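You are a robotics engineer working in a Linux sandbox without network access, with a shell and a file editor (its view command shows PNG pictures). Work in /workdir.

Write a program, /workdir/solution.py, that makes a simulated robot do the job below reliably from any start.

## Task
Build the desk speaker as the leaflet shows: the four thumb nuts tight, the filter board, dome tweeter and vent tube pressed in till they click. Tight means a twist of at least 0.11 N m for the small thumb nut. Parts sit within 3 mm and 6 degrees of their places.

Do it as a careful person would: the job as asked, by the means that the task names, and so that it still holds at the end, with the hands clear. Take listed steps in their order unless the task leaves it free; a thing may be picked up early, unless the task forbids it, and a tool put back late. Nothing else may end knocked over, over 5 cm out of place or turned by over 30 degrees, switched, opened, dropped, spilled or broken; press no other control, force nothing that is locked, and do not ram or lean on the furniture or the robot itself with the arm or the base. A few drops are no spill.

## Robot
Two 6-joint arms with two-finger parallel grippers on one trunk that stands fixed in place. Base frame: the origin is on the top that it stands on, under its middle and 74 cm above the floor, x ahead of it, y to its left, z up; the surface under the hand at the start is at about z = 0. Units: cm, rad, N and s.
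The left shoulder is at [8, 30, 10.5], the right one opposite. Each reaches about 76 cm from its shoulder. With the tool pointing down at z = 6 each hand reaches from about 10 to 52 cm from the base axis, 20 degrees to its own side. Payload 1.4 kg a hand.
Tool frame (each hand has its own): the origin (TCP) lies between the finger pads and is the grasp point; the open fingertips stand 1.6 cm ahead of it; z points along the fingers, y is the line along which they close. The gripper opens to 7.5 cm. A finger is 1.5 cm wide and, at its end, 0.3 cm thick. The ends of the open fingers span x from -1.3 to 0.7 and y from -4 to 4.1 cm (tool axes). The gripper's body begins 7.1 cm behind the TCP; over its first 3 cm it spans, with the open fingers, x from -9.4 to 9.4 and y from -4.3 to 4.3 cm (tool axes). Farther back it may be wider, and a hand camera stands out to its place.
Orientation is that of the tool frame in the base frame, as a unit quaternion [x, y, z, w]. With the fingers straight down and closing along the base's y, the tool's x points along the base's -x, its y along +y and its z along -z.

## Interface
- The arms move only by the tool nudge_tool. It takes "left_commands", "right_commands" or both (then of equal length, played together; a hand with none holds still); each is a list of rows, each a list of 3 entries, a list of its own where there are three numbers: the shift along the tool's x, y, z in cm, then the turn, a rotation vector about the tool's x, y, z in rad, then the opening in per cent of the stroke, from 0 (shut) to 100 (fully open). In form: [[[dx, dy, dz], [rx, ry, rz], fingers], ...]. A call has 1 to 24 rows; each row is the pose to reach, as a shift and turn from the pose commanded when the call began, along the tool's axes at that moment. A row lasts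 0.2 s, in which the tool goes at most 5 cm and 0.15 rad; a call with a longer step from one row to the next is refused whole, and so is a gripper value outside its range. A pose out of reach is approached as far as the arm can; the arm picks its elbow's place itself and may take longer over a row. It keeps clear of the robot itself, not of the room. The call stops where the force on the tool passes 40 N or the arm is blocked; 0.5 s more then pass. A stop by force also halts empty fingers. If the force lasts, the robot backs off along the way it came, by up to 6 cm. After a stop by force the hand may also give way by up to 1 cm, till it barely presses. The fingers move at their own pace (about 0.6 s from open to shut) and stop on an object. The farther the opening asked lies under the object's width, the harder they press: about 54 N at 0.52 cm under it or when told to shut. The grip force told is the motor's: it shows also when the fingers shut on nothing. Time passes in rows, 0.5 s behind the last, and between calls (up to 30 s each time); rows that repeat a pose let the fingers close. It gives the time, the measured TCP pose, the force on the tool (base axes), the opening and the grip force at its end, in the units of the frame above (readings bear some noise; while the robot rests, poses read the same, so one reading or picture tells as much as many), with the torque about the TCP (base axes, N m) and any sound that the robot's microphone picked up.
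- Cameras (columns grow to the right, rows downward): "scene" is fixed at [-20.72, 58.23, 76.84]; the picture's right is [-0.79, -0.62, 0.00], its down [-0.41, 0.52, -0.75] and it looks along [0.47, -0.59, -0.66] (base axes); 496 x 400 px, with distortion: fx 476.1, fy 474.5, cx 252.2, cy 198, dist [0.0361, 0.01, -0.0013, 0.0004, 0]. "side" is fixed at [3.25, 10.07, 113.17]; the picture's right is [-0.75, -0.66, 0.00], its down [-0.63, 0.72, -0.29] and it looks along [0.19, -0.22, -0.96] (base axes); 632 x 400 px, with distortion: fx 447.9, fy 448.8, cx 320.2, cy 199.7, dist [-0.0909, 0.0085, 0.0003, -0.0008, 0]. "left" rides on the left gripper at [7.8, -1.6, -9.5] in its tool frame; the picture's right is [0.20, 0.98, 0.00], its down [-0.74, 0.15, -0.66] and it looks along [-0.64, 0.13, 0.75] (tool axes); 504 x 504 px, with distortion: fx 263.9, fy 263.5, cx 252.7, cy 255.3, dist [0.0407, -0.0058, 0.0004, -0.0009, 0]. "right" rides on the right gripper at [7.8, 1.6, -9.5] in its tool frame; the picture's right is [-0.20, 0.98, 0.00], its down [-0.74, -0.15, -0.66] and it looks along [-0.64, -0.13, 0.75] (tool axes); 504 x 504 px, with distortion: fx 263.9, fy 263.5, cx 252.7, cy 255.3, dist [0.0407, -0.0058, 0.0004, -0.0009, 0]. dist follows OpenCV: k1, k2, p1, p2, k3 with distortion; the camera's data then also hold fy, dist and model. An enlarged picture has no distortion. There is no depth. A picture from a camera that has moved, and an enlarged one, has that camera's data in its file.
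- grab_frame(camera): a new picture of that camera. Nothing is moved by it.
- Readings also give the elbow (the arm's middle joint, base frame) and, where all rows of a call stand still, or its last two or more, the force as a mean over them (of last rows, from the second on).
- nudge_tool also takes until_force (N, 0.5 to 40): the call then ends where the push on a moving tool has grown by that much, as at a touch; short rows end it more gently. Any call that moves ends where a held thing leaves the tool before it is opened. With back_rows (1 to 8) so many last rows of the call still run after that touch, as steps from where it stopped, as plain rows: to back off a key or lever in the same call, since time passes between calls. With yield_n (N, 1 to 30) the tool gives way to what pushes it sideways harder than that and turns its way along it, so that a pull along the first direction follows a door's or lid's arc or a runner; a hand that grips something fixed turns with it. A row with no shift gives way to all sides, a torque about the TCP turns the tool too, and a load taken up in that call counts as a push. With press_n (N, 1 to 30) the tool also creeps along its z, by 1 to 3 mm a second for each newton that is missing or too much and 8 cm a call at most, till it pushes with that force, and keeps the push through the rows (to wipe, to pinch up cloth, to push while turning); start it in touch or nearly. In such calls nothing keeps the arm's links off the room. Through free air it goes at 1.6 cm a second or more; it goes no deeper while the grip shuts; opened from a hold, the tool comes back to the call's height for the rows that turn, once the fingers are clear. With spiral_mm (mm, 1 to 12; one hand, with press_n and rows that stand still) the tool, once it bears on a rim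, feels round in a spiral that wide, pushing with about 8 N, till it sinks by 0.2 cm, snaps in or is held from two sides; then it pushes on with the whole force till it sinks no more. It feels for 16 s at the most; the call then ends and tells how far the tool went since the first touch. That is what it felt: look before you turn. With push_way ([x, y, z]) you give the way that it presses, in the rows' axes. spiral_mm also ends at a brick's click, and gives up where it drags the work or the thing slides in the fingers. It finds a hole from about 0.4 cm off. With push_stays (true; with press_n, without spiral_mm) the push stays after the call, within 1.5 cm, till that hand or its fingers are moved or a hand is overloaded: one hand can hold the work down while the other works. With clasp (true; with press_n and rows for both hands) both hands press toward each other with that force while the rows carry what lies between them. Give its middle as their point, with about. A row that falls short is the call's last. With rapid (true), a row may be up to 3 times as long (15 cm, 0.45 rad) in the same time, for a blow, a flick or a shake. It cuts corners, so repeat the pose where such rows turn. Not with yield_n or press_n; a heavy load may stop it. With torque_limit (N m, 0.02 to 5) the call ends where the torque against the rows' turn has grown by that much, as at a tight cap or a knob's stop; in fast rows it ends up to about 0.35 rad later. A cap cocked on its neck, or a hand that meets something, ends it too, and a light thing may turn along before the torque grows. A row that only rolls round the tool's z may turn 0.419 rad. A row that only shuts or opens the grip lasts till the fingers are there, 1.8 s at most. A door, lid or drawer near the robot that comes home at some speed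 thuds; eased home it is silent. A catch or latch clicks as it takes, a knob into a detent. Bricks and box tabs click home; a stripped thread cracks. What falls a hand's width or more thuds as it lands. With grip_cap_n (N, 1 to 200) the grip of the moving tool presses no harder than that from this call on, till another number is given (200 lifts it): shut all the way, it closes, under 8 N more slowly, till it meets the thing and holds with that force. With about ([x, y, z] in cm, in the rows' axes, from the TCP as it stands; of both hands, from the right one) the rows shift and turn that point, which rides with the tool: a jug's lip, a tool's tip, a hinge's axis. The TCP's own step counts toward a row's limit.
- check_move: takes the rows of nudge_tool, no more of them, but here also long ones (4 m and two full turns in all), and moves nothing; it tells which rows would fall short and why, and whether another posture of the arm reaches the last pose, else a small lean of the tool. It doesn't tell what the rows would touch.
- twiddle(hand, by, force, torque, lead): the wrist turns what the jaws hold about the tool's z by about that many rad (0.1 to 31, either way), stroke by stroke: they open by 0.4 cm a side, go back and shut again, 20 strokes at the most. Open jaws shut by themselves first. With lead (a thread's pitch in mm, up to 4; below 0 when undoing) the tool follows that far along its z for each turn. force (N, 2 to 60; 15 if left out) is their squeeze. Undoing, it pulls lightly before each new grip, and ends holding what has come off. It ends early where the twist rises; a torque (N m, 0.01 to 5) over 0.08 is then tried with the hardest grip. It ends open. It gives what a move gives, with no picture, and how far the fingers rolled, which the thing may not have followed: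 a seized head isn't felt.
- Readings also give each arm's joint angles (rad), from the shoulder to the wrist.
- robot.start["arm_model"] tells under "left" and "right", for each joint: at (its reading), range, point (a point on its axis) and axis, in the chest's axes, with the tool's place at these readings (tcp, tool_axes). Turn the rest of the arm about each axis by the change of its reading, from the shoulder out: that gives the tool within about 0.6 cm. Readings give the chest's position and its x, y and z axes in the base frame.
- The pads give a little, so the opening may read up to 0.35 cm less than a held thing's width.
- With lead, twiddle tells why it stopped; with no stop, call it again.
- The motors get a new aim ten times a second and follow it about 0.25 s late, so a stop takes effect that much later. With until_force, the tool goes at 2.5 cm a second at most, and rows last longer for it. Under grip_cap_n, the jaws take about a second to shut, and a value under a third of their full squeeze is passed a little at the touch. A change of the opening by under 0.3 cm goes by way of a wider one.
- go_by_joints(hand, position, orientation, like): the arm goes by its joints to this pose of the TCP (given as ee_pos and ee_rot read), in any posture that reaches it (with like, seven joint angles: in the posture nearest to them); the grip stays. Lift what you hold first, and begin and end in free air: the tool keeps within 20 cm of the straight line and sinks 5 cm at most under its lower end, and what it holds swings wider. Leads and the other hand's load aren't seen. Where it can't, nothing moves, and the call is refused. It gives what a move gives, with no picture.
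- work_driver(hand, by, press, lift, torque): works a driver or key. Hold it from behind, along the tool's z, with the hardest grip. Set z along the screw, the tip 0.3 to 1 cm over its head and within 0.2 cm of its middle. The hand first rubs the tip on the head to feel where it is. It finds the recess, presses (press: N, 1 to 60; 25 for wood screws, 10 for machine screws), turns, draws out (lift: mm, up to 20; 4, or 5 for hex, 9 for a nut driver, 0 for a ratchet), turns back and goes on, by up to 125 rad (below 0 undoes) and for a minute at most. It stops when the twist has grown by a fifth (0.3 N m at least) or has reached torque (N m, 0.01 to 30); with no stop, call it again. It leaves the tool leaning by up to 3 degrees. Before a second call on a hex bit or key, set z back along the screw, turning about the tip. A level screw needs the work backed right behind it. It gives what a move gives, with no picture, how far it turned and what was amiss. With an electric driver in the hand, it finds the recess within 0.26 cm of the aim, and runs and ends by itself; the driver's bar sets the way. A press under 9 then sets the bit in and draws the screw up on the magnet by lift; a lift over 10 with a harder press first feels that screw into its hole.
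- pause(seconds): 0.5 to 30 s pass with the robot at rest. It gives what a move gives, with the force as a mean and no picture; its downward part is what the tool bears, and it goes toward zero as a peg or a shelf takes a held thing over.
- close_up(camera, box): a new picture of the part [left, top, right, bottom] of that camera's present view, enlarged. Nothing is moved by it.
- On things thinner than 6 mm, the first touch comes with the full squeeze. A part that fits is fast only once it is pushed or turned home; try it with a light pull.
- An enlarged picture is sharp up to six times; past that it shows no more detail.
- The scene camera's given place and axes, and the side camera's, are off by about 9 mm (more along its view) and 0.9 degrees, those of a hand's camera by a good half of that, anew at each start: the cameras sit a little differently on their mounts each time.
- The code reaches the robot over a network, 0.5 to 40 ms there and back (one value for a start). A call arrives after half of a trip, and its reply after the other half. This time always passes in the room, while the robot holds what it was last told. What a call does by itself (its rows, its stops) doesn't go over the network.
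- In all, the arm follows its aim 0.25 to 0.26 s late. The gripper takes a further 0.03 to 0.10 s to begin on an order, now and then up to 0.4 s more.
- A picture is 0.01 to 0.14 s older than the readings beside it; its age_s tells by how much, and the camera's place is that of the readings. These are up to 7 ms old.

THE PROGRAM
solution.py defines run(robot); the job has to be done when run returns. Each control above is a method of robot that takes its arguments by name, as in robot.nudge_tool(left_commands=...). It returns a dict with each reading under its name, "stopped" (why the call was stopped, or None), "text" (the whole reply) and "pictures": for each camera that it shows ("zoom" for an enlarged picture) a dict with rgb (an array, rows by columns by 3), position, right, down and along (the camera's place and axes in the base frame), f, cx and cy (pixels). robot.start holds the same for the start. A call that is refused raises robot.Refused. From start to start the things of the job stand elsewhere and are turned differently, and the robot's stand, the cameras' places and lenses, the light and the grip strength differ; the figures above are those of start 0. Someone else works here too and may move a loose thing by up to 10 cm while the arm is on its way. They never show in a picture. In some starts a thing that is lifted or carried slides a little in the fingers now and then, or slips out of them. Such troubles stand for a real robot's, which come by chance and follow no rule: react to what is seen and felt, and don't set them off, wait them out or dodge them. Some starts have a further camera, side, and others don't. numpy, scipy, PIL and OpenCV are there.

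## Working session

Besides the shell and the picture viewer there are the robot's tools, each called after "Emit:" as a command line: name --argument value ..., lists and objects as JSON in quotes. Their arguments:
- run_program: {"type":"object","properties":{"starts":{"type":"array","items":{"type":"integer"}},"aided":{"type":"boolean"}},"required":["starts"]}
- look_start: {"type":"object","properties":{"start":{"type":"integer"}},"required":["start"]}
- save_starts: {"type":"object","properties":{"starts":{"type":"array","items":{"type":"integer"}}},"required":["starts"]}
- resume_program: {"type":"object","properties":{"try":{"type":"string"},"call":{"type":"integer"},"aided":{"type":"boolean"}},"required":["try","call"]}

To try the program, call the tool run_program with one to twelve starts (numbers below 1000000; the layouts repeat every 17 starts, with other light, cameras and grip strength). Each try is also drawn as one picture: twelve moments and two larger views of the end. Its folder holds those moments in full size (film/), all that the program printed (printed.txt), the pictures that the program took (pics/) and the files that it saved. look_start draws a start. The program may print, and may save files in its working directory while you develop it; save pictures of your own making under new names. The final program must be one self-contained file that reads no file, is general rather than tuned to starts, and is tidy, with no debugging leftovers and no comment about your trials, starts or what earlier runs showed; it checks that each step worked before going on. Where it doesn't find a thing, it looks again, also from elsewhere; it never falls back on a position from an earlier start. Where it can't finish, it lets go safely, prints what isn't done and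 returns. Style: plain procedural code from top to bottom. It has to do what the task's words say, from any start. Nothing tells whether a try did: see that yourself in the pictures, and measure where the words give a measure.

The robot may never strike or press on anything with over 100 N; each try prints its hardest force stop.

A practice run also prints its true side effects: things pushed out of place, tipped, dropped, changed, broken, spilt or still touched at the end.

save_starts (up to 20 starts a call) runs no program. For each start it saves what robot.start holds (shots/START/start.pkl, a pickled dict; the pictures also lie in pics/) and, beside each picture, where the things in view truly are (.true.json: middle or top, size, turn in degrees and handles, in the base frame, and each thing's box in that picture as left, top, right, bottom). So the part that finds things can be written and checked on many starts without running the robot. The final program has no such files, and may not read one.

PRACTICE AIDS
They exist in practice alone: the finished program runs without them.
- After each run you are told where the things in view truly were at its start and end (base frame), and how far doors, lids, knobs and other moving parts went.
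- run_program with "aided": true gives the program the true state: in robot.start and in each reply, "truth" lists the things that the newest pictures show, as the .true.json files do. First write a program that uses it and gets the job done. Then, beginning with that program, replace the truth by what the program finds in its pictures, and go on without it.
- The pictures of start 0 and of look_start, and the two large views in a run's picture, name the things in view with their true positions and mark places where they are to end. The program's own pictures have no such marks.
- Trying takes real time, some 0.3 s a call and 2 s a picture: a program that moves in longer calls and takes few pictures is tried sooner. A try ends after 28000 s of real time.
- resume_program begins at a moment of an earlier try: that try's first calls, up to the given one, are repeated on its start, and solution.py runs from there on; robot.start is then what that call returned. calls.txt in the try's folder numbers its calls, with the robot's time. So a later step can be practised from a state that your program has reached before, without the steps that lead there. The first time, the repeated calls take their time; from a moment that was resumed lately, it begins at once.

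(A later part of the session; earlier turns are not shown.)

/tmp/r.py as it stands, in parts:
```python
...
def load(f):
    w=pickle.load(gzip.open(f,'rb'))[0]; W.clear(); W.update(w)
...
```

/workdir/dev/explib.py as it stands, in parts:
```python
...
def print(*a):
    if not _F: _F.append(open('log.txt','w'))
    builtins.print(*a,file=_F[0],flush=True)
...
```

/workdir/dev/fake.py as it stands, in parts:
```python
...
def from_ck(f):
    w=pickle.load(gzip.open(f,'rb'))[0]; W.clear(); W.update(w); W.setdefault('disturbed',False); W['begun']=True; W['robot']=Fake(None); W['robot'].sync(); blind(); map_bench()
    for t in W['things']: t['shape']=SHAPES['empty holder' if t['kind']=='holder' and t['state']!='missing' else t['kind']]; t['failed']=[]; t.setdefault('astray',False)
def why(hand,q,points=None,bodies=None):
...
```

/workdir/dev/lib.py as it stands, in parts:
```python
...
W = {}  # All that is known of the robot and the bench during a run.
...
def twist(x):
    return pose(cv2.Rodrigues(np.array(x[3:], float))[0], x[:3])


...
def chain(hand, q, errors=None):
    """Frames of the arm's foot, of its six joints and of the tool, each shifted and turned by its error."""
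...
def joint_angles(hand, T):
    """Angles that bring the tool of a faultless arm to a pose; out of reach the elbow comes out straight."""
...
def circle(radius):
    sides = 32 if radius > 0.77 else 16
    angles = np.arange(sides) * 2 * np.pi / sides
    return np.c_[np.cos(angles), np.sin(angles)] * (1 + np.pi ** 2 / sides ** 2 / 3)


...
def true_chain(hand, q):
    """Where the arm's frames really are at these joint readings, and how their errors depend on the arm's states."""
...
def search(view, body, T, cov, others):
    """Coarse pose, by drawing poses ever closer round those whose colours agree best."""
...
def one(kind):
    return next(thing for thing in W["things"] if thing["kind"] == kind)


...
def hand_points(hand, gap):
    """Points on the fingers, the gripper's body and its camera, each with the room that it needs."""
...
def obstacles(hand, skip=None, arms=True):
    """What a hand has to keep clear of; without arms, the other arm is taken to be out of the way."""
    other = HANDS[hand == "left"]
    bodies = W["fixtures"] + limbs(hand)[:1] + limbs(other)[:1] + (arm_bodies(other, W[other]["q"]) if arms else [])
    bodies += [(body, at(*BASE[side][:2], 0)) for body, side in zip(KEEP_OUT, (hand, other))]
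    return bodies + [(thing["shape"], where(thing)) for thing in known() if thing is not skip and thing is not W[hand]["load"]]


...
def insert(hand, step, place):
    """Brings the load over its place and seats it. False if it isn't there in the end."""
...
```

```bash
cd /workdir; awk -F'[][]' '$2>=88 && $2<=130' runs/017_start104/log.txt | grep -v " try " | cut -c1-250
```

```text
[88] nudge_tool right t=155.0 rows 19  at [ 26.68 -12.79  16.99] lag [0.11 0.14 0.23] F [-1.1, -0.3, -1.4] gap 4.68 59.9 
[89] nudge_tool right t=159.3 rows 19  at [14.92 -6.02  5.87] lag [ 0.07  0.08 -0.04] F [2.1, 2.2, 0.1] gap 4.68 60.1 
[90] fit right pic32 board held share 0.42 col 0.84 blur 1.8 d [-0.    0.01  0.01] [-0.2  0.4  0.1]
[90] fit right pic32 board held share 0.44 col 0.84 blur 15.1 d [-0.01  0.01  0.01] [-0.2  0.6  0.1]
[91] nudge_tool right t=162.7 rows 11  at [14.79 -6.09  3.21] lag [0.1  0.18 0.2 ] F [0.1, -0.5, -1.7] gap 4.68 59.2 
[92] nudge_tool right t=164.0 rows 4  at [14.96 -5.8   2.74] lag [-0.08 -0.1  -0.32] F [0.0, -0.1, 2.9] gap 4.68 59.8 
[93] nudge_tool right t=164.7 rows 1  at [14.92 -5.87  2.79] lag [ 0.03  0.07 -0.05] F [-0.6, -2.0, -1.3] gap 4.68 60.0 
[94] nudge_tool right t=165.9 rows 2  at [14.94 -5.84  2.79] lag [ 0.01  0.04 -0.05] F [-0.7, -0.9, -0.3] gap 5.6 0.1 
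[95] nudge_tool right t=167.2 rows 4  at [14.85 -5.99  6.7 ] lag [0.04 0.16 0.09] F [-0.6, -0.6, -2.9] gap 5.6 0.1 
[95] PLAN board ('left', 1, 0, 12, True, 1.15)
[95] travel right [-0.01 -0.17  1.48  1.24  1.57  0.01] 42
[96] nudge_tool right t=170.3 rows 12  at [ 35.78 -29.95  26.41] lag [-0.06  0.12  0.12] F [0.0, -0.3, -1.4] gap 5.6 0.0 
[96] travel left [ 1.35  0.51  1.43  1.17  1.55 -0.23] 58
[97] nudge_tool left t=175.1 rows 21  at [16.49 -5.12  5.96] lag [-1.3   0.32 -0.26] F [-0.5, 1.4, -0.2] gap 3.91 0.1 
[98] fit left pic33 board loose share 0.73 col 0.91 blur 17.3 d [-0.29 -0.36  0.03] [-0.1  0.3 -0.3]
[99] nudge_tool left t=178.0 rows 11  at [16.33 -5.23  4.53] lag [-1.45  0.16 -1.33] F [0.0, 0.7, 5.3] gap 3.91 0.1 
[100] nudge_tool left t=180.6 rows 10  at [16.1  -5.26  4.45] lag [-1.22  0.17 -1.68] F [1.3, 1.9, 12.5] gap 3.88 0.0 
[100] settle [-1.26  0.22 -1.66] [2.78 1.51 0.01]
[101] nudge_tool left t=183.1 rows 10  at [15.89 -5.3   4.36] lag [-1.    0.21 -1.55] F [4.7, -0.2, 19.9] gap 3.83 0.1 
[101] settle [-1.05  0.26 -1.56] [ 2.65  1.43 -0.29]
[102] nudge_tool left t=185.7 rows 10  at [15.69 -5.13  4.2 ] lag [-0.79  0.06 -1.36] F [6.2, 0.3, 26.2] gap 3.84 0.2 
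[102] settle [-0.83  0.07 -1.4 ] [ 2.08  0.64 -0.23]
[103] nudge_tool left t=186.6 rows 2  at [15.66 -5.13  4.2 ] lag [0.03 0.   0.  ] F [6.3, 0.2, 27.6] gap 3.84 0.1 
[104] nudge_tool left t=187.5 rows 2  at [14.3  -5.21  4.23] lag [0.61 0.15 1.47] F [6.4, 1.7, 18.4] gap 3.84 0.0 
[104] PLAN board ('left', 0, 16, 0, True, 1.53)
[104] explore 1.0 4
[104] travel left [1.36 0.37 1.62 1.06 1.81 1.34] 30
[105] nudge_tool left t=192.1 rows 18  at [13.21 -8.85  4.11] lag [1.03 2.82 1.36] F [4.2, 4.6, 15.5] gap 6.02 0.1 
[106] fit left pic34 board loose share 0.00 col 0.00 blur 21.4 d [0. 0. 0.] [0. 0. 0.]
[106] fit left pic34 board loose share 0.00 col 0.00 blur 37.8 d [0. 0. 0.] [0. 0. 0.]
[106] lost board [14.89 -6.17  0.  ]
[107] fit left pic35 cabinet loose share 0.49 col 0.91 blur 3.8 d [ 0.09 -0.27 -0.15] [ 0.1  0.3 -0.3]
[107] fit left pic35 baffle loose share 0.00 col 0.00 blur 1.2 d [0. 0. 0.] [0. 0. 0.]
[107] fit left pic35 baffle loose share 0.00 col 0.00 blur 19.9 d [0. 0. 0.] [0. 0. 0.]
[107] fit left pic35 holder loose share 0.29 col 0.74 blur 1.2 d [ 0.25  0.04 -0.16] [-0.4 -0.1 -0.1]
[107] fit left pic35 ring loose share 0.66 col 0.87 blur 8.5 d [-0.47 -0.09 -0.2 ] [ 0.3 -0.  -0.3]
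[107] fit left pic35 tube loose share 0.38 col 0.94 blur 1.1 d [-0.02 -0.   -0.19] [ 0.1  0.3 -0. ]
[107] fit left pic35 nut loose share 0.10 col 0.56 blur 1.7 d [-0.06  0.03  0.01] [-0.  0.  0.]
[107] fit left pic35 nut loose share 0.13 col 0.61 blur 2.8 d [-0.11  0.08  0.06] [-0.   0.1  0. ]
[107] fit left pic35 dowel loose share 0.32 col 0.83 blur 3.2 d [-0.12  0.07  0.05] [-0.   0.1  0. ]
[107] fit left pic35 dowel loose share 0.50 col 0.63 blur 1.0 d [-0.   -0.01 -0.01] [ 0.  0. -0.]
[107] fit left pic35 dowel loose share 0.57 col 0.87 blur 8.4 d [-0.04  0.15  0.12] [-0.1  0.2 -0.2]
[107] leaflet 1.1 False
[107] tile side 1119.4412642497252 [12.  -6.   0.5]
[108] fit side pic36 cabinet loose share 0.84 col 1.00 blur 0.9 d [-0.1  -0.08 -0.06] [-0.  0. -0.]
[108] fit side pic36 holder loose share 0.92 col 0.98 blur 0.2 d [-0.01 -0.01  0.01] [ 0. -0. -0.]
[108] fit side pic36 brace loose share 0.88 col 1.00 blur 0.2 d [-0.02 -0.02  0.01] [-0.  0.  0.]
[108] fit side pic36 ring loose share 0.88 col 0.97 blur 1.9 d [-0.01 -0.01  0.  ] [-0.  0. -0.]
[108] fit side pic36 tube loose share 0.81 col 0.98 blur 2.3 d [-0.01 -0.01 -0.01] [-0.  0.  0.]
[108] fit side pic36 nut loose share 0.75 col 0.91 blur 0.9 d [ 0.    0.   -0.01] [-0.  0.  0.]
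[108] fit side pic36 nut loose share 0.83 col 0.92 blur 0.8 d [ 0.  0. -0.] [-0.  0. -0.]
[108] fit side pic36 nut loose share 0.79 col 0.91 blur 0.8 d [ 0. -0. -0.] [-0.  0.  0.]
[108] fit side pic36 nut loose share 0.76 col 0.92 blur 0.7 d [ 0.    0.01 -0.01] [-0.  0. -0.]
[108] fit side pic36 dowel loose share 0.85 col 0.92 blur 1.0 d [0.   0.02 0.01] [-0.  0. -0.]
[108] fit side pic36 dowel loose share 0.83 col 0.91 blur 1.1 d [-0.01 -0.   -0.  ] [-0.  0. -0.]
[108] fit side pic36 dowel loose share 0.85 col 0.85 blur 1.1 d [-0.01  0.    0.  ] [-0.  0. -0.]
[108] fit side pic36 dowel loose share 0.76 col 0.95 blur 1.0 d [-0.01 -0.    0.  ] [-0.  0.  0.]
[108] FOUND board [ 13.84 -11.71  -0.  ] yaw 42 err [-0.06  0.09 -0.  ] tilt 0
[108] PLAN board ('left', 2, 16, 12, True, 2.69)
[108] explore 1.0 3
[108] travel left [1.39 0.56 1.34 0.97 1.68 0.51] 33
[109] nudge_tool left t=201.3 rows 13  at [ 12.84 -13.63   4.28] lag [1.66 1.21 1.3 ] F [4.4, 3.1, 14.9] gap 3.94 0.0 
[110] fit left pic37 board loose share 0.00 col 0.00 blur 6.5 d [0. 0. 0.] [0. 0. 0.]
[110] fit left pic37 board loose share 0.00 col 0.00 blur 28.7 d [0. 0. 0.] [0. 0. 0.]
[110] lost board [ 13.84 -11.71  -0.  ]
[111] fit left pic38 baffle loose share 0.00 col 0.00 blur 1.8 d [0. 0. 0.] [0. 0. 0.]
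[111] fit left pic38 baffle loose share 0.00 col 0.00 blur 29.7 d [0. 0. 0.] [0. 0. 0.]
[111] fit left pic38 holder loose share 0.18 col 0.83 blur 3.0 d [0.02 0.17 0.01] [ 0.1  0.1 -0.1]
[111] fit left pic38 ring loose share 0.44 col 0.72 blur 4.4 d [ 0.03 -0.14  0.13] [-0.2 -0.   0. ]
[111] fit left pic38 tweeter loose share 0.15 col 1.00 blur 1.8 d [ 0.03 -0.07  0.31] [-0.  -0.2 -0. ]
[111] fit left pic38 dowel loose share 0.72 col 0.78 blur 2.0 d [ 0.01 -0.17  0.01] [-0.1  0.  -0.2]
[111] leaflet 1.1 False
[111] tile side 1377.62104447289 [ 13.  -10.    0.5]
[112] fit side pic39 cabinet loose share 0.84 col 1.00 blur 0.3 d [-0.03  0.01 -0.02] [ 0. -0.  0.]
[112] fit side pic39 holder loose share 0.93 col 0.98 blur 0.2 d [ 0.   -0.01  0.01] [ 0. -0.  0.]
[112] fit side pic39 brace loose share 0.89 col 1.00 blur 0.2 d [-0.01 -0.01  0.01] [0. 0. 0.]
[112] fit side pic39 ring loose share 0.89 col 0.97 blur 1.9 d [-0.01 -0.    0.  ] [-0.  0. -0.]
[112] fit side pic39 tube loose share 0.82 col 0.97 blur 2.3 d [-0.01 -0.   -0.01] [-0.  0.  0.]
[112] fit side pic39 nut loose share 0.82 col 0.91 blur 0.9 d [ 0.    0.   -0.01] [-0.  0.  0.]
[112] fit side pic39 nut loose share 0.86 col 0.92 blur 0.7 d [0.01 0.01 0.  ] [-0.  0. -0.]
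[112] fit side pic39 nut loose share 0.81 col 0.88 blur 0.8 d [ 0.01  0.   -0.  ] [-0.  0.  0.]
[112] fit side pic39 nut loose share 0.73 col 0.91 blur 0.7 d [ 0.    0.01 -0.  ] [-0.  0. -0.]
[112] fit side pic39 dowel loose share 0.85 col 0.93 blur 1.0 d [-0.    0.01  0.  ] [-0.  0. -0.]
[112] fit side pic39 dowel loose share 0.82 col 0.89 blur 1.1 d [-0.01 -0.   -0.  ] [-0.  0. -0.]
[112] fit side pic39 dowel loose share 0.85 col 0.86 blur 1.1 d [-0.01  0.    0.  ] [-0.  0. -0.]
[112] fit side pic39 dowel loose share 0.82 col 0.94 blur 1.0 d [-0.  0. -0.] [-0.  0. -0.]
[112] FOUND board [ 11.5  -15.07  -0.  ] yaw 5 err [-0.1   0.13 -0.  ] tilt 0
[112] PLAN board ('left', 1, 8, 12, True, 3.4)
[112] travel left [ 1.46  0.73  1.05  1.19  1.54 -0.04] 24
[113] nudge_tool left t=208.4 rows 10  at [  8.87 -13.83   4.21] lag [2.53 0.18 1.4 ] F [1.1, 0.8, 9.6] gap 3.97 0.1  left hand out of reach, approached as far as the arm can: row 10 (row 10: the arm would meet the robot's body; short by 1.1 cm and 0
[113] travel left [ 1.46  0.73  1.05  1.19  1.54 -0.04] 8
[114] nudge_tool left t=209.8 rows 4  at [  9.41 -13.87   4.41] lag [2.   0.22 1.23] F [-1.5, 3.1, 3.3] gap 3.96 1.4 
[115] fit left pic40 board loose share 0.00 col 0.00 blur 7.6 d [0. 0. 0.] [0. 0. 0.]
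[115] fit left pic40 board loose share 0.00 col 0.00 blur 33.3 d [0. 0. 0.] [0. 0. 0.]
[115] lost board [ 11.5  -15.07  -0.  ]
[116] fit left pic41 ring loose share 0.00 col 0.00 blur 3.7 d [0. 0. 0.] [0. 0. 0.]
[116] fit left pic41 dowel loose share 0.48 col 0.71 blur 3.2 d [0.35 0.35 0.05] [ 0.  -0.   0.5]
[116] FOUND board [  7.57 -14.36  -0.01] yaw -13 err [ 0.27 -0.16 -0.01] tilt 0
[116] leaflet 1.1 False
[116] PLAN board ('left', 0, 16, 0, True, 3.77)
[116] explore 1.0 5
[116] travel left [1.57 0.66 1.17 1.21 1.8  1.31] 45
[117] nudge_tool left t=216.7 rows 20  at [  6.68 -13.39   2.86] lag [ 0.32 -0.66  2.79] F [0.8, 4.7, -0.8] gap 5.96 0.1 
[118] fit left pic42 board loose share 0.05 col 0.54 blur 5.9 d [0.08 0.98 0.24] [-0.   0.   1.3]
[118] fit left pic42 board loose share 0.28 col 0.77 blur 26.7 d [-0.25  1.36  0.14] [  0.    0.2 -23.6]
[119] fit left pic43 holder loose share 0.00 col 0.00 blur 1.2 d [0. 0. 0.] [0. 0. 0.]
[119] leaflet 1.1 False
[120] nudge_tool left t=219.3 rows 10  at [  6.68 -13.42   2.77] lag [ 0.7  -0.82  0.59] F [0.8, -0.2, 0.6] gap 5.96 0.1  left hand out of reach, approached as far as the arm can: row 1 (row 1: the arm would meet the robot's body; short by 1.1 cm and
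[121] nudge_tool left t=220.0 rows 10  at [  6.68 -13.41   2.77] lag [ 0.7  -0.84  0.18] F [0.2, 1.2, 1.3] gap 5.96 0.1  left hand out of reach, approached as far as the arm can: row 1 (row 1: the arm would meet the robot's body; short by 0.6 cm and 
[121] settle [ 0.66 -0.87  0.14] [ 3.82 -0.26 -2.03]
[122] nudge_tool left t=220.7 rows 10  at [  6.68 -13.41   2.77] lag [ 0.7  -0.84  0.18] F [-0.6, 0.2, 0.0] gap 5.96 0.0  left hand out of reach, approached as far as the arm can: row 1 (row 1: the arm would meet the robot's body; short by 0.6 cm and
[122] settle [ 0.66 -0.87  0.14] [ 3.82 -0.26 -2.03]
[123] nudge_tool left t=221.5 rows 10  at [  6.67 -13.41   2.77] lag [ 0.71 -0.84  0.18] F [0.2, -0.7, 1.3] gap 5.96 0.1  left hand out of reach, approached as far as the arm can: row 1 (row 1: the arm would meet the robot's body; short by 0.5 cm and
[123] settle [ 0.67 -0.87  0.15] [ 3.82 -0.26 -2.04]
[124] nudge_tool left t=222.4 rows 2  at [  6.67 -13.41   2.77] lag [ 0.   -0.    0.01] F [0.2, 0.7, 0.6] gap 5.96 0.1 
[125] nudge_tool left t=223.5 rows 3  at [  6.57 -13.95   4.81] lag [ 0.26 -0.16  0.82] F [-0.4, 0.2, -1.3] gap 5.96 0.0 
[125] lost board [  7.57 -14.36  -0.01]
[126] fit left pic44 baffle loose share 0.00 col 0.00 blur 1.1 d [0. 0. 0.] [0. 0. 0.]
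[126] fit left pic44 holder loose share 0.00 col 0.00 blur 1.2 d [0. 0. 0.] [0. 0. 0.]
[126] fit left pic44 holder loose share 0.00 col 0.00 blur 40.4 d [0. 0. 0.] [0. 0. 0.]
[126] fit left pic44 ring loose share 0.00 col 0.00 blur 3.5 d [0. 0. 0.] [0. 0. 0.]
[126] fit left pic44 tweeter loose share 0.00 col 0.00 blur 1.2 d [0. 0. 0.] [0. 0. 0.]
[126] lost tweeter [ 81.55 -26.04   0.01]
[126] fit left pic44 nut loose share 0.00 col 0.00 blur 1.1 d [0. 0. 0.] [0. 0. 0.]
[126] fit left pic44 nut loose share 0.35 col 0.77 blur 2.0 d [0.06 0.05 0.2 ] [ 0.2 -0.1 -0. ]
[126] fit left pic44 nut loose share 0.08 col 0.50 blur 1.1 d [ 0.02 -0.02  0.08] [-0.  -0.1 -0. ]
[126] fit left pic44 nut loose share 0.17 col 0.54 blur 2.6 d [0.11 0.05 0.17] [ 0.2 -0.1 -0.1]
[126] fit left pic44 dowel loose share 0.00 col 0.00 blur 1.2 d [0. 0. 0.] [0. 0. 0.]
[126] fit left pic44 dowel loose share 0.00 col 0.00 blur 1.3 d [0. 0. 0.] [0. 0. 0.]
[126] fit left pic44 dowel loose share 0.00 col 0.00 blur 5.2 d [0. 0. 0.] [0. 0. 0.]
[126] leaflet 1.1 False
[126] tile side 1570.0869005752156 [ 77.  -25.    0.5]
[127] fit side pic45 baffle loose share 0.49 col 0.87 blur 0.3 d [ 0.07  0.01 -0.01] [0.1 0.2 0. ]
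[127] fit side pic45 driver loose share 0.82 col 0.92 blur 5.0 d [-0.01 -0.   -0.  ] [ 0. -0.  0.]
[127] bolts 87.75 0.261051659662998 0.07129046318921092 8.704303712687755
[127] bolt turn -2.1195221522824568
[127] fit side pic45 tube loose share 0.84 col 0.98 blur 2.3 d [-0.01 -0.   -0.  ] [-0.  0.  0.]
[127] fit side pic45 nut loose share 0.76 col 0.88 blur 0.9 d [-0. -0. -0.] [-0.  0.  0.]
[127] FOUND tweeter [ 81.51 -26.03  -0.  ] yaw 0 err [ 0.11  0.37 -0.05] tilt 0
[127] tile side 1278.706713233004 [  9.  -13.    0.5]
[128] fit side pic46 cabinet loose share 0.87 col 1.00 blur 0.2 d [-0.02 -0.   -0.01] [ 0. -0.  0.]
[128] fit side pic46 holder loose share 0.92 col 0.97 blur 0.2 d [-0.01 -0.    0.  ] [-0. -0.  0.]
[128] fit side pic46 brace loose share 0.87 col 1.00 blur 0.2 d [-0.01 -0.01  0.01] [0. 0. 0.]
[128] fit side pic46 ring loose share 0.88 col 0.97 blur 1.9 d [-0.01 -0.   -0.  ] [-0.  0. -0.]
[128] fit side pic46 tube loose share 0.84 col 0.98 blur 2.3 d [-0.01 -0.01 -0.01] [-0.  0.  0.]
[128] fit side pic46 nut loose share 0.76 col 0.90 blur 0.8 d [ 0.01 -0.   -0.  ] [-0.  0.  0.]
[128] fit side pic46 nut loose share 0.80 col 0.92 blur 0.7 d [-0.  0.  0.] [-0.  0.  0.]
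[128] fit side pic46 nut loose share 0.84 col 0.89 blur 0.8 d [ 0.01 -0.   -0.  ] [-0.  0.  0.]
[128] fit side pic46 nut loose share 0.77 col 0.92 blur 0.7 d [ 0.   -0.   -0.01] [-0.  0. -0.]
[128] fit side pic46 dowel loose share 0.86 col 0.93 blur 1.0 d [-0.  0. -0.] [-0.  0. -0.]
[128] fit side pic46 dowel loose share 0.80 col 0.91 blur 1.1 d [-0. -0. -0.] [-0.  0.  0.]
[128] fit side pic46 dowel loose share 0.86 col 0.87 blur 1.1 d [ 0.   -0.01  0.  ] [-0.  0.  0.]
[128] fit side pic46 dowel loose share 0.78 col 0.96 blur 0.9 d [ 0.   -0.01 -0.  ] [0. 0. 0.]
[128] FOUND board [  7.15 -13.28  -0.  ] yaw -41 err [ 0.05  0.12 -0.  ] tilt 0
[128] tile side 603.3244612609875 [ 76.  -25.    0.5]
[129] fit side pic47 baffle loose share 0.51 col 0.86 blur 0.2 d [ 0.04  0.01 -0.  ] [ 0.   0.1 -0. ]
[129] fit side pic47 driver loose share 0.77 col 0.93 blur 0.3 d [-0.01  0.   -0.  ] [ 0. -0. -0.]
[129] bolts 0.25 0.27155133028494544 0.03674827967892048 8.697998324124649
[129] bolt turn 0.35023640006580337
[129] fit side pic47 tweeter loose share 0.58 col 0.91 blur 2.8 d [-0.   -0.   -0.01] [ 0. -0.  0.]
[129] fit side pic47 tube loose share 0.82 col 0.97 blur 2.3 d [-0.01 -0.   -0.  ] [-0.  0. -0.]
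[129] fit side pic47 nut loose share 0.82 col 0.90 blur 0.9 d [-0.  0.  0.] [-0.  0. -0.]
[129] tile side 472.73689184202607 [16.   0.   0.5]
[130] fit side pic48 cabinet loose share 0.85 col 1.00 blur 0.2 d [-0.03  0.   -0.01] [ 0. -0.  0.]
[130] fit side pic48 holder loose share 0.92 col 0.97 blur 0.2 d [-0. -0.  0.] [ 0. -0.  0.]
[130] fit side pic48 brace loose share 0.89 col 1.00 blur 0.2 d [-0.01 -0.01  0.01] [0. 0. 0.]
[130] fit side pic48 ring loose share 0.90 col 0.98 blur 1.9 d [-0.   -0.01  0.  ] [-0.  0.  0.]
[130] fit side pic48 tube loose share 0.84 col 0.98 blur 2.3 d [-0.01 -0.   -0.  ] [-0.  0.  0.]
[130] fit side pic48 board loose share 0.75 col 0.88 blur 0.3 d [-0.01 -0.02 -0.  ] [0. 0. 0.]
[130] fit side pic48 nut loose share 0.85 col 0.91 blur 0.9 d [ 0. -0. -0.] [-0.  0.  0.]
[130] fit side pic48 nut loose share 0.86 col 0.90 blur 0.7 d [-0. -0. -0.] [-0.  0. -0.]
[130] fit side pic48 nut loose share 0.86 col 0.88 blur 0.8 d [ 0. -0.  0.] [-0.  0. -0.]
[130] fit side pic48 nut loose share 0.71 col 0.91 blur 0.7 d [-0.  0. -0.] [-0.  0. -0.]
[130] fit side pic48 dowel loose share 0.88 col 0.93 blur 1.0 d [-0.  0. -0.] [-0.  0. -0.]
[130] fit side pic48 dowel loose share 0.87 col 0.91 blur 1.1 d [-0. -0.  0.] [-0.  0. -0.]
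[130] fit side pic48 dowel loose share 0.82 col 0.85 blur 1.1 d [-0. -0.  0.] [-0.  0.  0.]
[130] fit side pic48 dowel loose share 0.76 col 0.96 blur 1.0 d [-0.   -0.01 -0.  ] [0. 0. 0.]
[130] tile scene 242.92621439683617 [71.  25.   0.5]
```

```bash
cd /workdir; ls runs/017_start104 | grep -v "^f[0-9]" | tr '\n' ' '; echo; awk -F'[][]' '$2>=76 && $2<=88' runs/017_start104/log.txt | grep -v " try \| fit " | cut -c1-250; grep -il "lean" runs/017_start104/*.txt runs/017_start104/*.json 2>/dev/null; python3 - <<'E'
import glob,re,numpy as np
# Fz and lag after lands / travels
A=[];B=[]
for f in glob.glob('/workdir/runs/017_start*/log.txt'):
    L=open(f).read().split('\n')
    for i,l in enumerate(L[:-1]):
        m=re.search(r'nudge_tool.*lag \[(.*?)\] F \[(.*?)\]',l)
        if not m: continue
        lag=np.array(m.group(1).split(),float); F=np.array(m.group(2).split(','),float)
        if ' settle ' in L[i+1]: A.append((*lag,*F))
        if ' travel ' in L[i-1] and 'reach' not in l: B.append((*lag,*F))
for n,X in(('land',A),('travel',B)):
    X=np.array(X); print(n,len(X)); print(np.percentile(X,[0.5,2,10,50,90,98,99.5],axis=0).round(2)); print(np.percentile(np.linalg.norm(X[:,:3],axis=1),[50,80,90,95,99]))
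E
```

```text
calls.pkl calls.txt ck0.pkl ck1.pkl ck10.pkl ck11.pkl ck12.pkl ck13.pkl ck14.pkl ck2.pkl ck3.pkl ck4.pkl ck5.pkl ck6.pkl ck7.pkl ck8.pkl ck9.pkl film film.png fits.pkl log.txt pics printed.txt solution.py 
[76] guard right [  1.62 -14.75   2.8 ] [ 0.  0. -1.] would fall short: row 1 (row 1: the arm would meet the robot's body; short by 10.4 cm and 0.611 rad; another posture of the arm reaches the last pose)
[76] PLAN board ('right', 0, 0, 0, False, 0.81)
[76] travel left [-0.7  -0.18  1.49  1.2   1.56 -0.02] 41
[77] nudge_tool left t=126.0 rows 8  at [28.74 49.37 26.36] lag [0.03 0.05 0.04] F [0.0, 0.9, 0.4] gap 2.58 0.1 
[77] explore 1.0 7
[77] travel right [ 1.97 -0.27  2.32  1.11  1.57 -0.57] 83
[78] nudge_tool right t=130.9 rows 15  at [21.39 -9.2  12.28] lag [-0.09 -0.1  -0.12] F [1.2, 0.9, 1.2] gap 5.97 0.0 
[79] nudge_tool right t=134.4 rows 15  at [  1.51 -14.85   5.79] lag [ 0.18  0.15 -0.08] F [-0.3, 2.5, 0.6] gap 5.97 0.0  the right forearm leant on something, up to 9 N
[81] nudge_tool right t=137.7 rows 11  at [  1.75 -14.9    3.23] lag [ 0.16  0.16 -0.03] F [0.4, -1.3, -0.4] gap 5.97 0.1 
[82] nudge_tool right t=140.0 rows 9  at [  1.99 -14.6    2.87] lag [-0.01 -0.12 -0.08] F [0.2, -0.3, 0.0] gap 5.97 0.0 
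[82] settle [-0.01 -0.12 -0.07] [-0.13  0.1   0.03]
[83] nudge_tool right t=142.3 rows 9  at [  2.03 -14.68   2.77] lag [-0.06 -0.03  0.04] F [0.0, 0.4, 1.6] gap 5.97 0.2 
[83] settle [-0.06 -0.03  0.04] [ 0.01  0.01 -0.08]
[84] nudge_tool right t=143.5 rows 2  at [  2.01 -14.66   2.77] lag [ 0.03 -0.02  0.  ] F [0.5, 0.1, 0.6] gap 4.68 60.5 
[85] nudge_tool right t=145.0 rows 5  at [  2.02 -14.84   6.46] lag [0.01 0.17 0.3 ] F [0.5, 0.5, -1.2] gap 4.68 60.0 
[86] explore 1.0 6
[86] travel right [1.05 0.06 2.03 1.09 1.56 1.07] 93
[87] nudge_tool right t=150.7 rows 19  at [ 10.99 -12.32  12.04] lag [0.04 0.2  0.25] F [-0.4, -1.7, -2.4] gap 4.68 60.1 
[88] nudge_tool right t=155.0 rows 19  at [ 26.68 -12.79  16.99] lag [0.11 0.14 0.23] F [-1.1, -0.3, -1.4] gap 4.68 59.9 
runs/017_start104/log.txt
land 931
[[-0.85 -0.32 -1.43 -7.28 -4.37 -4.84]
 [-0.34 -0.18 -0.55 -5.24 -2.5  -4.04]
 [-0.09 -0.09 -0.13 -2.   -1.1  -1.6 ]
 [ 0.    0.    0.   -0.3   0.1  -0.3 ]
 [ 0.09  0.09  0.13  1.    1.3   0.6 ]
 [ 0.19  0.17  0.28  3.1   3.52  1.48]
 [ 0.65  0.3   0.36  5.21  6.07  7.7 ]]
[0.1086278  0.18466185 0.27586228 0.37074244 1.53692635]
travel 870
[[-0.58 -0.46 -0.87 -7.9  -5.3  -5.3 ]
 [-0.41 -0.35 -0.63 -6.5  -3.76 -4.1 ]
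 [-0.22 -0.2  -0.36 -3.5  -2.11 -2.7 ]
 [-0.02  0.   -0.05 -0.1  -0.1   0.1 ]
 [ 0.19  0.2   0.32  2.3   2.1   1.9 ]
 [ 0.44  0.34  0.73  4.26  5.36  3.  ]
 [ 1.02  0.62  1.28  5.3   7.2   3.63]]
[0.29068884 0.44456555 0.56778469 0.72633774 1.35866887]
```

```bash
cd /workdir; cat > /tmp/q2.py <<'E'
import sys,pickle,gzip; sys.path.insert(0,'/workdir/dev')
from fake import *
from_ck('/workdir/runs/017_start104/ck1.pkl')
c=pickle.load(open('/workdir/runs/017_start104/calls.pkl','rb'))
print(c[78][2]['text'][-300:])
for n in (78,79):
    r0=c[n-2][2]; T0=chain('right',np.delete(np.array(r0['right_joint angles']),2))[-1]
    for row in c[n-1][1]['right_commands']:
        q=joint_angles('right',T0@twist(np.r_[row[0],row[1]])); fr=true_chain('right',q)[0]
        print(n,q,'elbow',fr[3][:3,3].round(0),'wrist',fr[4][:3,3].round(0),'tool',fr[-1][:3,3].round(0),why('right',q,hand_points('right',6),obstacles('right',one('board'),arms=False))[0])
t=W['tall']; img=np.dstack([(t*5).clip(0,255),W['bare'].reshape(t.shape)*150,W['sighted'].reshape(t.shape)*90]).astype(np.uint8)[::-1,::-1]
img=cv2.resize(img,None,fx=4,fy=4,interpolation=0)
for p in((0,0),(6,30),(6,-30)): cv2.circle(img,(int((99.5-p[1])*4),int((99.5-p[0])*4)),8,(255,255,255),-1)
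s=cv2.imread('/workdir/runs/017_start104/pics/000_scene.png'); s=cv2.resize(s,(620,500))
cv2.imwrite('/tmp/a.png',np.hstack([img,s]))
E
python3 /tmp/q2.py
```

```text
[0] leaflet 1.1 False
es: [1.981, -0.272, 0.0, 2.314, 1.115, 1.573, -0.548]
right_elbow: [7.92, -34.79, 36.23]
right joints allow a turn about the tool's z of: [2.967, -1.396]
the right forearm leant on something, up to 9 N
chest position: [0.02, 0.0, 10.51]
chest axes: [[1.0, 0.0, 0.0], [0.0, 1.0, 0.0], [0.0, 0.0, 1.0]]
78 [ 0.02 -0.16  1.51  1.22  1.57 -0.03] elbow [  3. -30.  36.] wrist [ 26. -30.  48.] tool [ 36. -29.  26.] (2.0, 'arm', 'tall', array([  5., -30.,  25.]))
78 [ 0.09 -0.17  1.57  1.18  1.57 -0.08] elbow [  3. -30.  36.] wrist [ 26. -28.  47.] tool [ 36. -27.  25.] (2.0, 'arm', 'tall', array([  5., -30.,  25.]))
78 [ 0.16 -0.18  1.62  1.13  1.58 -0.13] elbow [  2. -30.  36.] wrist [ 26. -27.  46.] tool [ 36. -25.  24.] (2.0, 'arm', 'tall', array([  5., -30.,  25.]))
78 [ 0.23 -0.2   1.67  1.09  1.58 -0.17] elbow [  2. -30.  36.] wrist [ 25. -25.  45.] tool [ 36. -23.  23.] (2.0, 'arm', 'tall', array([  4., -30.,  25.]))
78 [ 0.3  -0.21  1.73  1.04  1.59 -0.22] elbow [  2. -31.  36.] wrist [ 25. -24.  44.] tool [ 35. -22.  22.] (2.0, 'arm', 'tall', array([  4., -30.,  25.]))
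78 [ 0.37 -0.22  1.78  1.    1.59 -0.27] elbow [  2. -31.  36.] wrist [ 25. -22.  43.] tool [ 35. -20.  21.] (2.0, 'arm', 'tall', array([  4., -30.,  25.]))
78 [ 0.45 -0.23  1.83  0.95  1.6  -0.32] elbow [  2. -31.  36.] wrist [ 24. -21.  41.] tool [ 34. -18.  20.] (2.0, 'arm', 'tall', array([  4., -30.,  25.]))
78 [ 0.52 -0.24  1.88  0.91  1.6  -0.36] elbow [  1. -32.  36.] wrist [ 23. -19.  40.] tool [ 33. -16.  19.] (2.0, 'arm', 'tall', array([  4., -31.,  25.]))
78 [ 0.59 -0.25  1.94  0.86  1.61 -0.41] elbow [  1. -32.  36.] wrist [ 22. -18.  39.] tool [ 33. -14.  17.] (2.0, 'arm', 'tall', array([  4., -31.,  25.]))
78 [ 0.66 -0.26  1.99  0.82  1.61 -0.46] elbow [  1. -33.  36.] wrist [ 21. -17.  38.] tool [ 31. -13.  16.] (2.0, 'arm', 'tall', array([  4., -31.,  25.]))
78 [ 0.73 -0.27  2.04  0.77  1.62 -0.51] elbow [  1. -33.  36.] wrist [ 20. -16.  37.] tool [ 30. -11.  15.] (2.0, 'arm', 'tall', array([  4., -31.,  25.]))
78 [ 0.84 -0.27  2.07  0.8   1.65 -0.51] elbow [  2. -33.  36.] wrist [ 19. -15.  36.] tool [ 28. -10.  14.] (2.0, 'arm', 'tall', array([  4., -31.,  25.]))
78 [ 0.95 -0.26  2.07  0.87  1.69 -0.49] elbow [  2. -34.  36.] wrist [ 17. -13.  36.] tool [25. -9. 13.] (2.0, 'arm', 'tall', array([  4., -31.,  25.]))
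78 [ 1.06 -0.26  2.08  0.94  1.73 -0.47] elbow [  3. -34.  36.] wrist [ 15. -12.  35.] tool [22. -9. 12.] (2.0, 'arm', 'tall', array([  4., -31.,  25.]))
78 [ 1.11 -0.25  2.09  0.97  1.75 -0.46] elbow [  3. -34.  36.] wrist [ 14. -11.  35.] tool [21. -9. 12.] (2.0, 'arm', 'tall', array([  4., -31.,  25.]))
79 [ 1.16 -0.25  2.09  0.99  1.77 -0.46] elbow [  3. -34.  36.] wrist [ 13. -11.  35.] tool [20. -9. 12.] (2.0, 'arm', 'tall', array([  4., -31.,  25.]))
79 [ 1.27 -0.24  2.1   1.05  1.82 -0.44] elbow [  4. -34.  36.] wrist [ 11. -10.  35.] tool [18. -9. 12.] (2.0, 'arm', 'tall', array([  5., -31.,  25.]))
79 [ 1.37 -0.24  2.1   1.11  1.86 -0.43] elbow [  4. -34.  36.] wrist [ 9. -9. 34.] tool [ 16. -10.  11.] (2.0, 'arm', 'tall', array([  5., -31.,  25.]))
79 [ 1.47 -0.23  2.11  1.17  1.9  -0.41] elbow [  4. -34.  36.] wrist [ 7. -9. 34.] tool [ 14. -11.  11.] (1.8, 'tool', 0, array([ 4., -4., 21.]))
79 [ 1.57 -0.22  2.12  1.23  1.94 -0.39] elbow [  5. -33.  36.] wrist [ 5. -8. 34.] tool [ 13. -12.  11.] (1.7, 'tool', 0, array([ 1., -5., 20.]))
79 [ 1.67 -0.22  2.13  1.28  1.98 -0.38] elbow [  5. -33.  36.] wrist [ 3. -8. 33.] tool [ 11. -12.  11.] (1.3, 'arm', 0, array([ 3., -8., 33.]))
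79 [ 1.76 -0.21  2.14  1.34  2.01 -0.36] elbow [  5. -33.  36.] wrist [ 1. -8. 33.] tool [ 10. -13.  12.] (1.0, 'arm', 0, array([ 1., -8., 33.]))
79 [ 1.86 -0.2   2.14  1.4   2.05 -0.34] elbow [  6. -33.  36.] wrist [-1. -9. 33.] tool [ 10. -14.  12.] (0.6, 'tool', 0, array([ 1., -4., 21.]))
79 [ 1.95 -0.2   2.15  1.45  2.09 -0.33] elbow [  6. -33.  36.] wrist [-3. -9. 32.] tool [  9. -15.  13.] (1.4, 'tool', 0, array([-0., -5., 21.]))
79 [ 1.96 -0.21  2.18  1.4   2.01 -0.37] elbow [  6. -33.  36.] wrist [ -3. -10.  32.] tool [  8. -15.  11.] (1.7, 'tool', 0, array([-1., -5., 20.]))
79 [ 1.96 -0.23  2.21  1.33  1.91 -0.41] elbow [  6. -33.  36.] wrist [ -3. -10.  31.] tool [  6. -15.  10.] (1.8, 'tool', 0, array([-0., -5., 14.]))
79 [ 1.96 -0.24  2.24  1.26  1.81 -0.46] elbow [  6. -34.  36.] wrist [ -3. -11.  31.] tool [  5. -15.   8.] (2.0, 'arm', 'tall', array([  6., -31.,  25.]))
79 [ 1.96 -0.26  2.28  1.2   1.71 -0.5 ] elbow [  6. -34.  36.] wrist [ -3. -11.  30.] tool [  4. -14.   7.] (1.2, 'tool', 0, array([ 1., -6., 12.]))
79 [ 1.96 -0.27  2.31  1.13  1.62 -0.55] elbow [  7. -34.  36.] wrist [ -3. -12.  30.] tool [  2. -14.   6.] (1.0, 'tool', 0, array([-1., -6., 11.]))
79 [ 1.96 -0.28  2.32  1.1   1.57 -0.57] elbow [  7. -35.  36.] wrist [ -3. -12.  29.] tool [  1. -14.   6.] (1.0, 'tool', 0, array([-1., -6., 11.]))
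```

View /tmp/a.png

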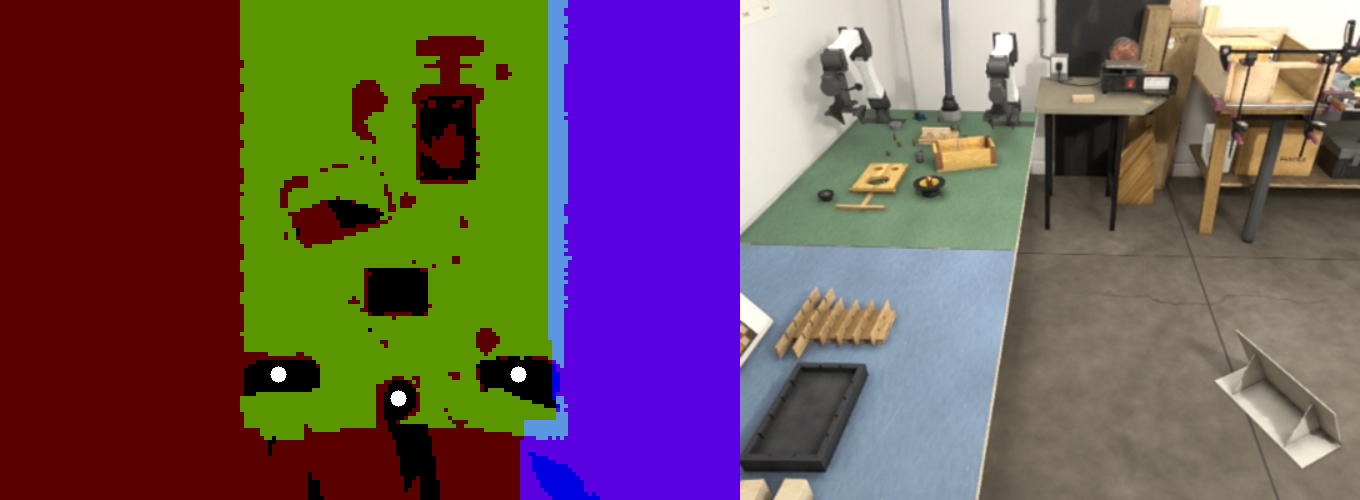

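```bash
cd /workdir; grep -h "leant\|struck\|rammed" runs/01[4-7]*/log.txt | cut -c1-220 | head -20; grep -c "leant" runs/01[4-7]*/log.txt | grep -v ":0"
```

```text
[158] nudge_tool left t=358.1 rows 18  at [21.69 -9.93 11.09] lag [-1.12 -0.79  0.44] F [2.2, -5.1, -0.7] gap 5.98 53.3  left hand out of reach, approached as far as the arm can: row 18 (row 18: the arm would meet the ot
[178] nudge_tool left t=394.0 rows 9  at [21.96 -8.58 11.72] lag [-5.17 -2.69 -0.3 ] F [1.1, 1.3, -3.8] gap 5.82 53.4  left hand out of reach, approached as far as the arm can: row 3 (row 3: the arm would meet the other 
[79] nudge_tool right t=134.4 rows 15  at [  1.51 -14.85   5.79] lag [ 0.18  0.15 -0.08] F [-0.3, 2.5, 0.6] gap 5.97 0.0  the right forearm leant on something, up to 9 N
[259] nudge_tool left t=413.5 rows 14  at [19.25 22.78 21.56] lag [ 6.37 -4.97 -9.76] F [-0.4, -0.5, -1.4] gap 0.0 40.4 stopped in row 11 (left hand): the arm was blocked; the comman the left upper arm leant on something
runs/015_start68/log.txt:2
runs/017_start104/log.txt:1
runs/017_start86/log.txt:1
```

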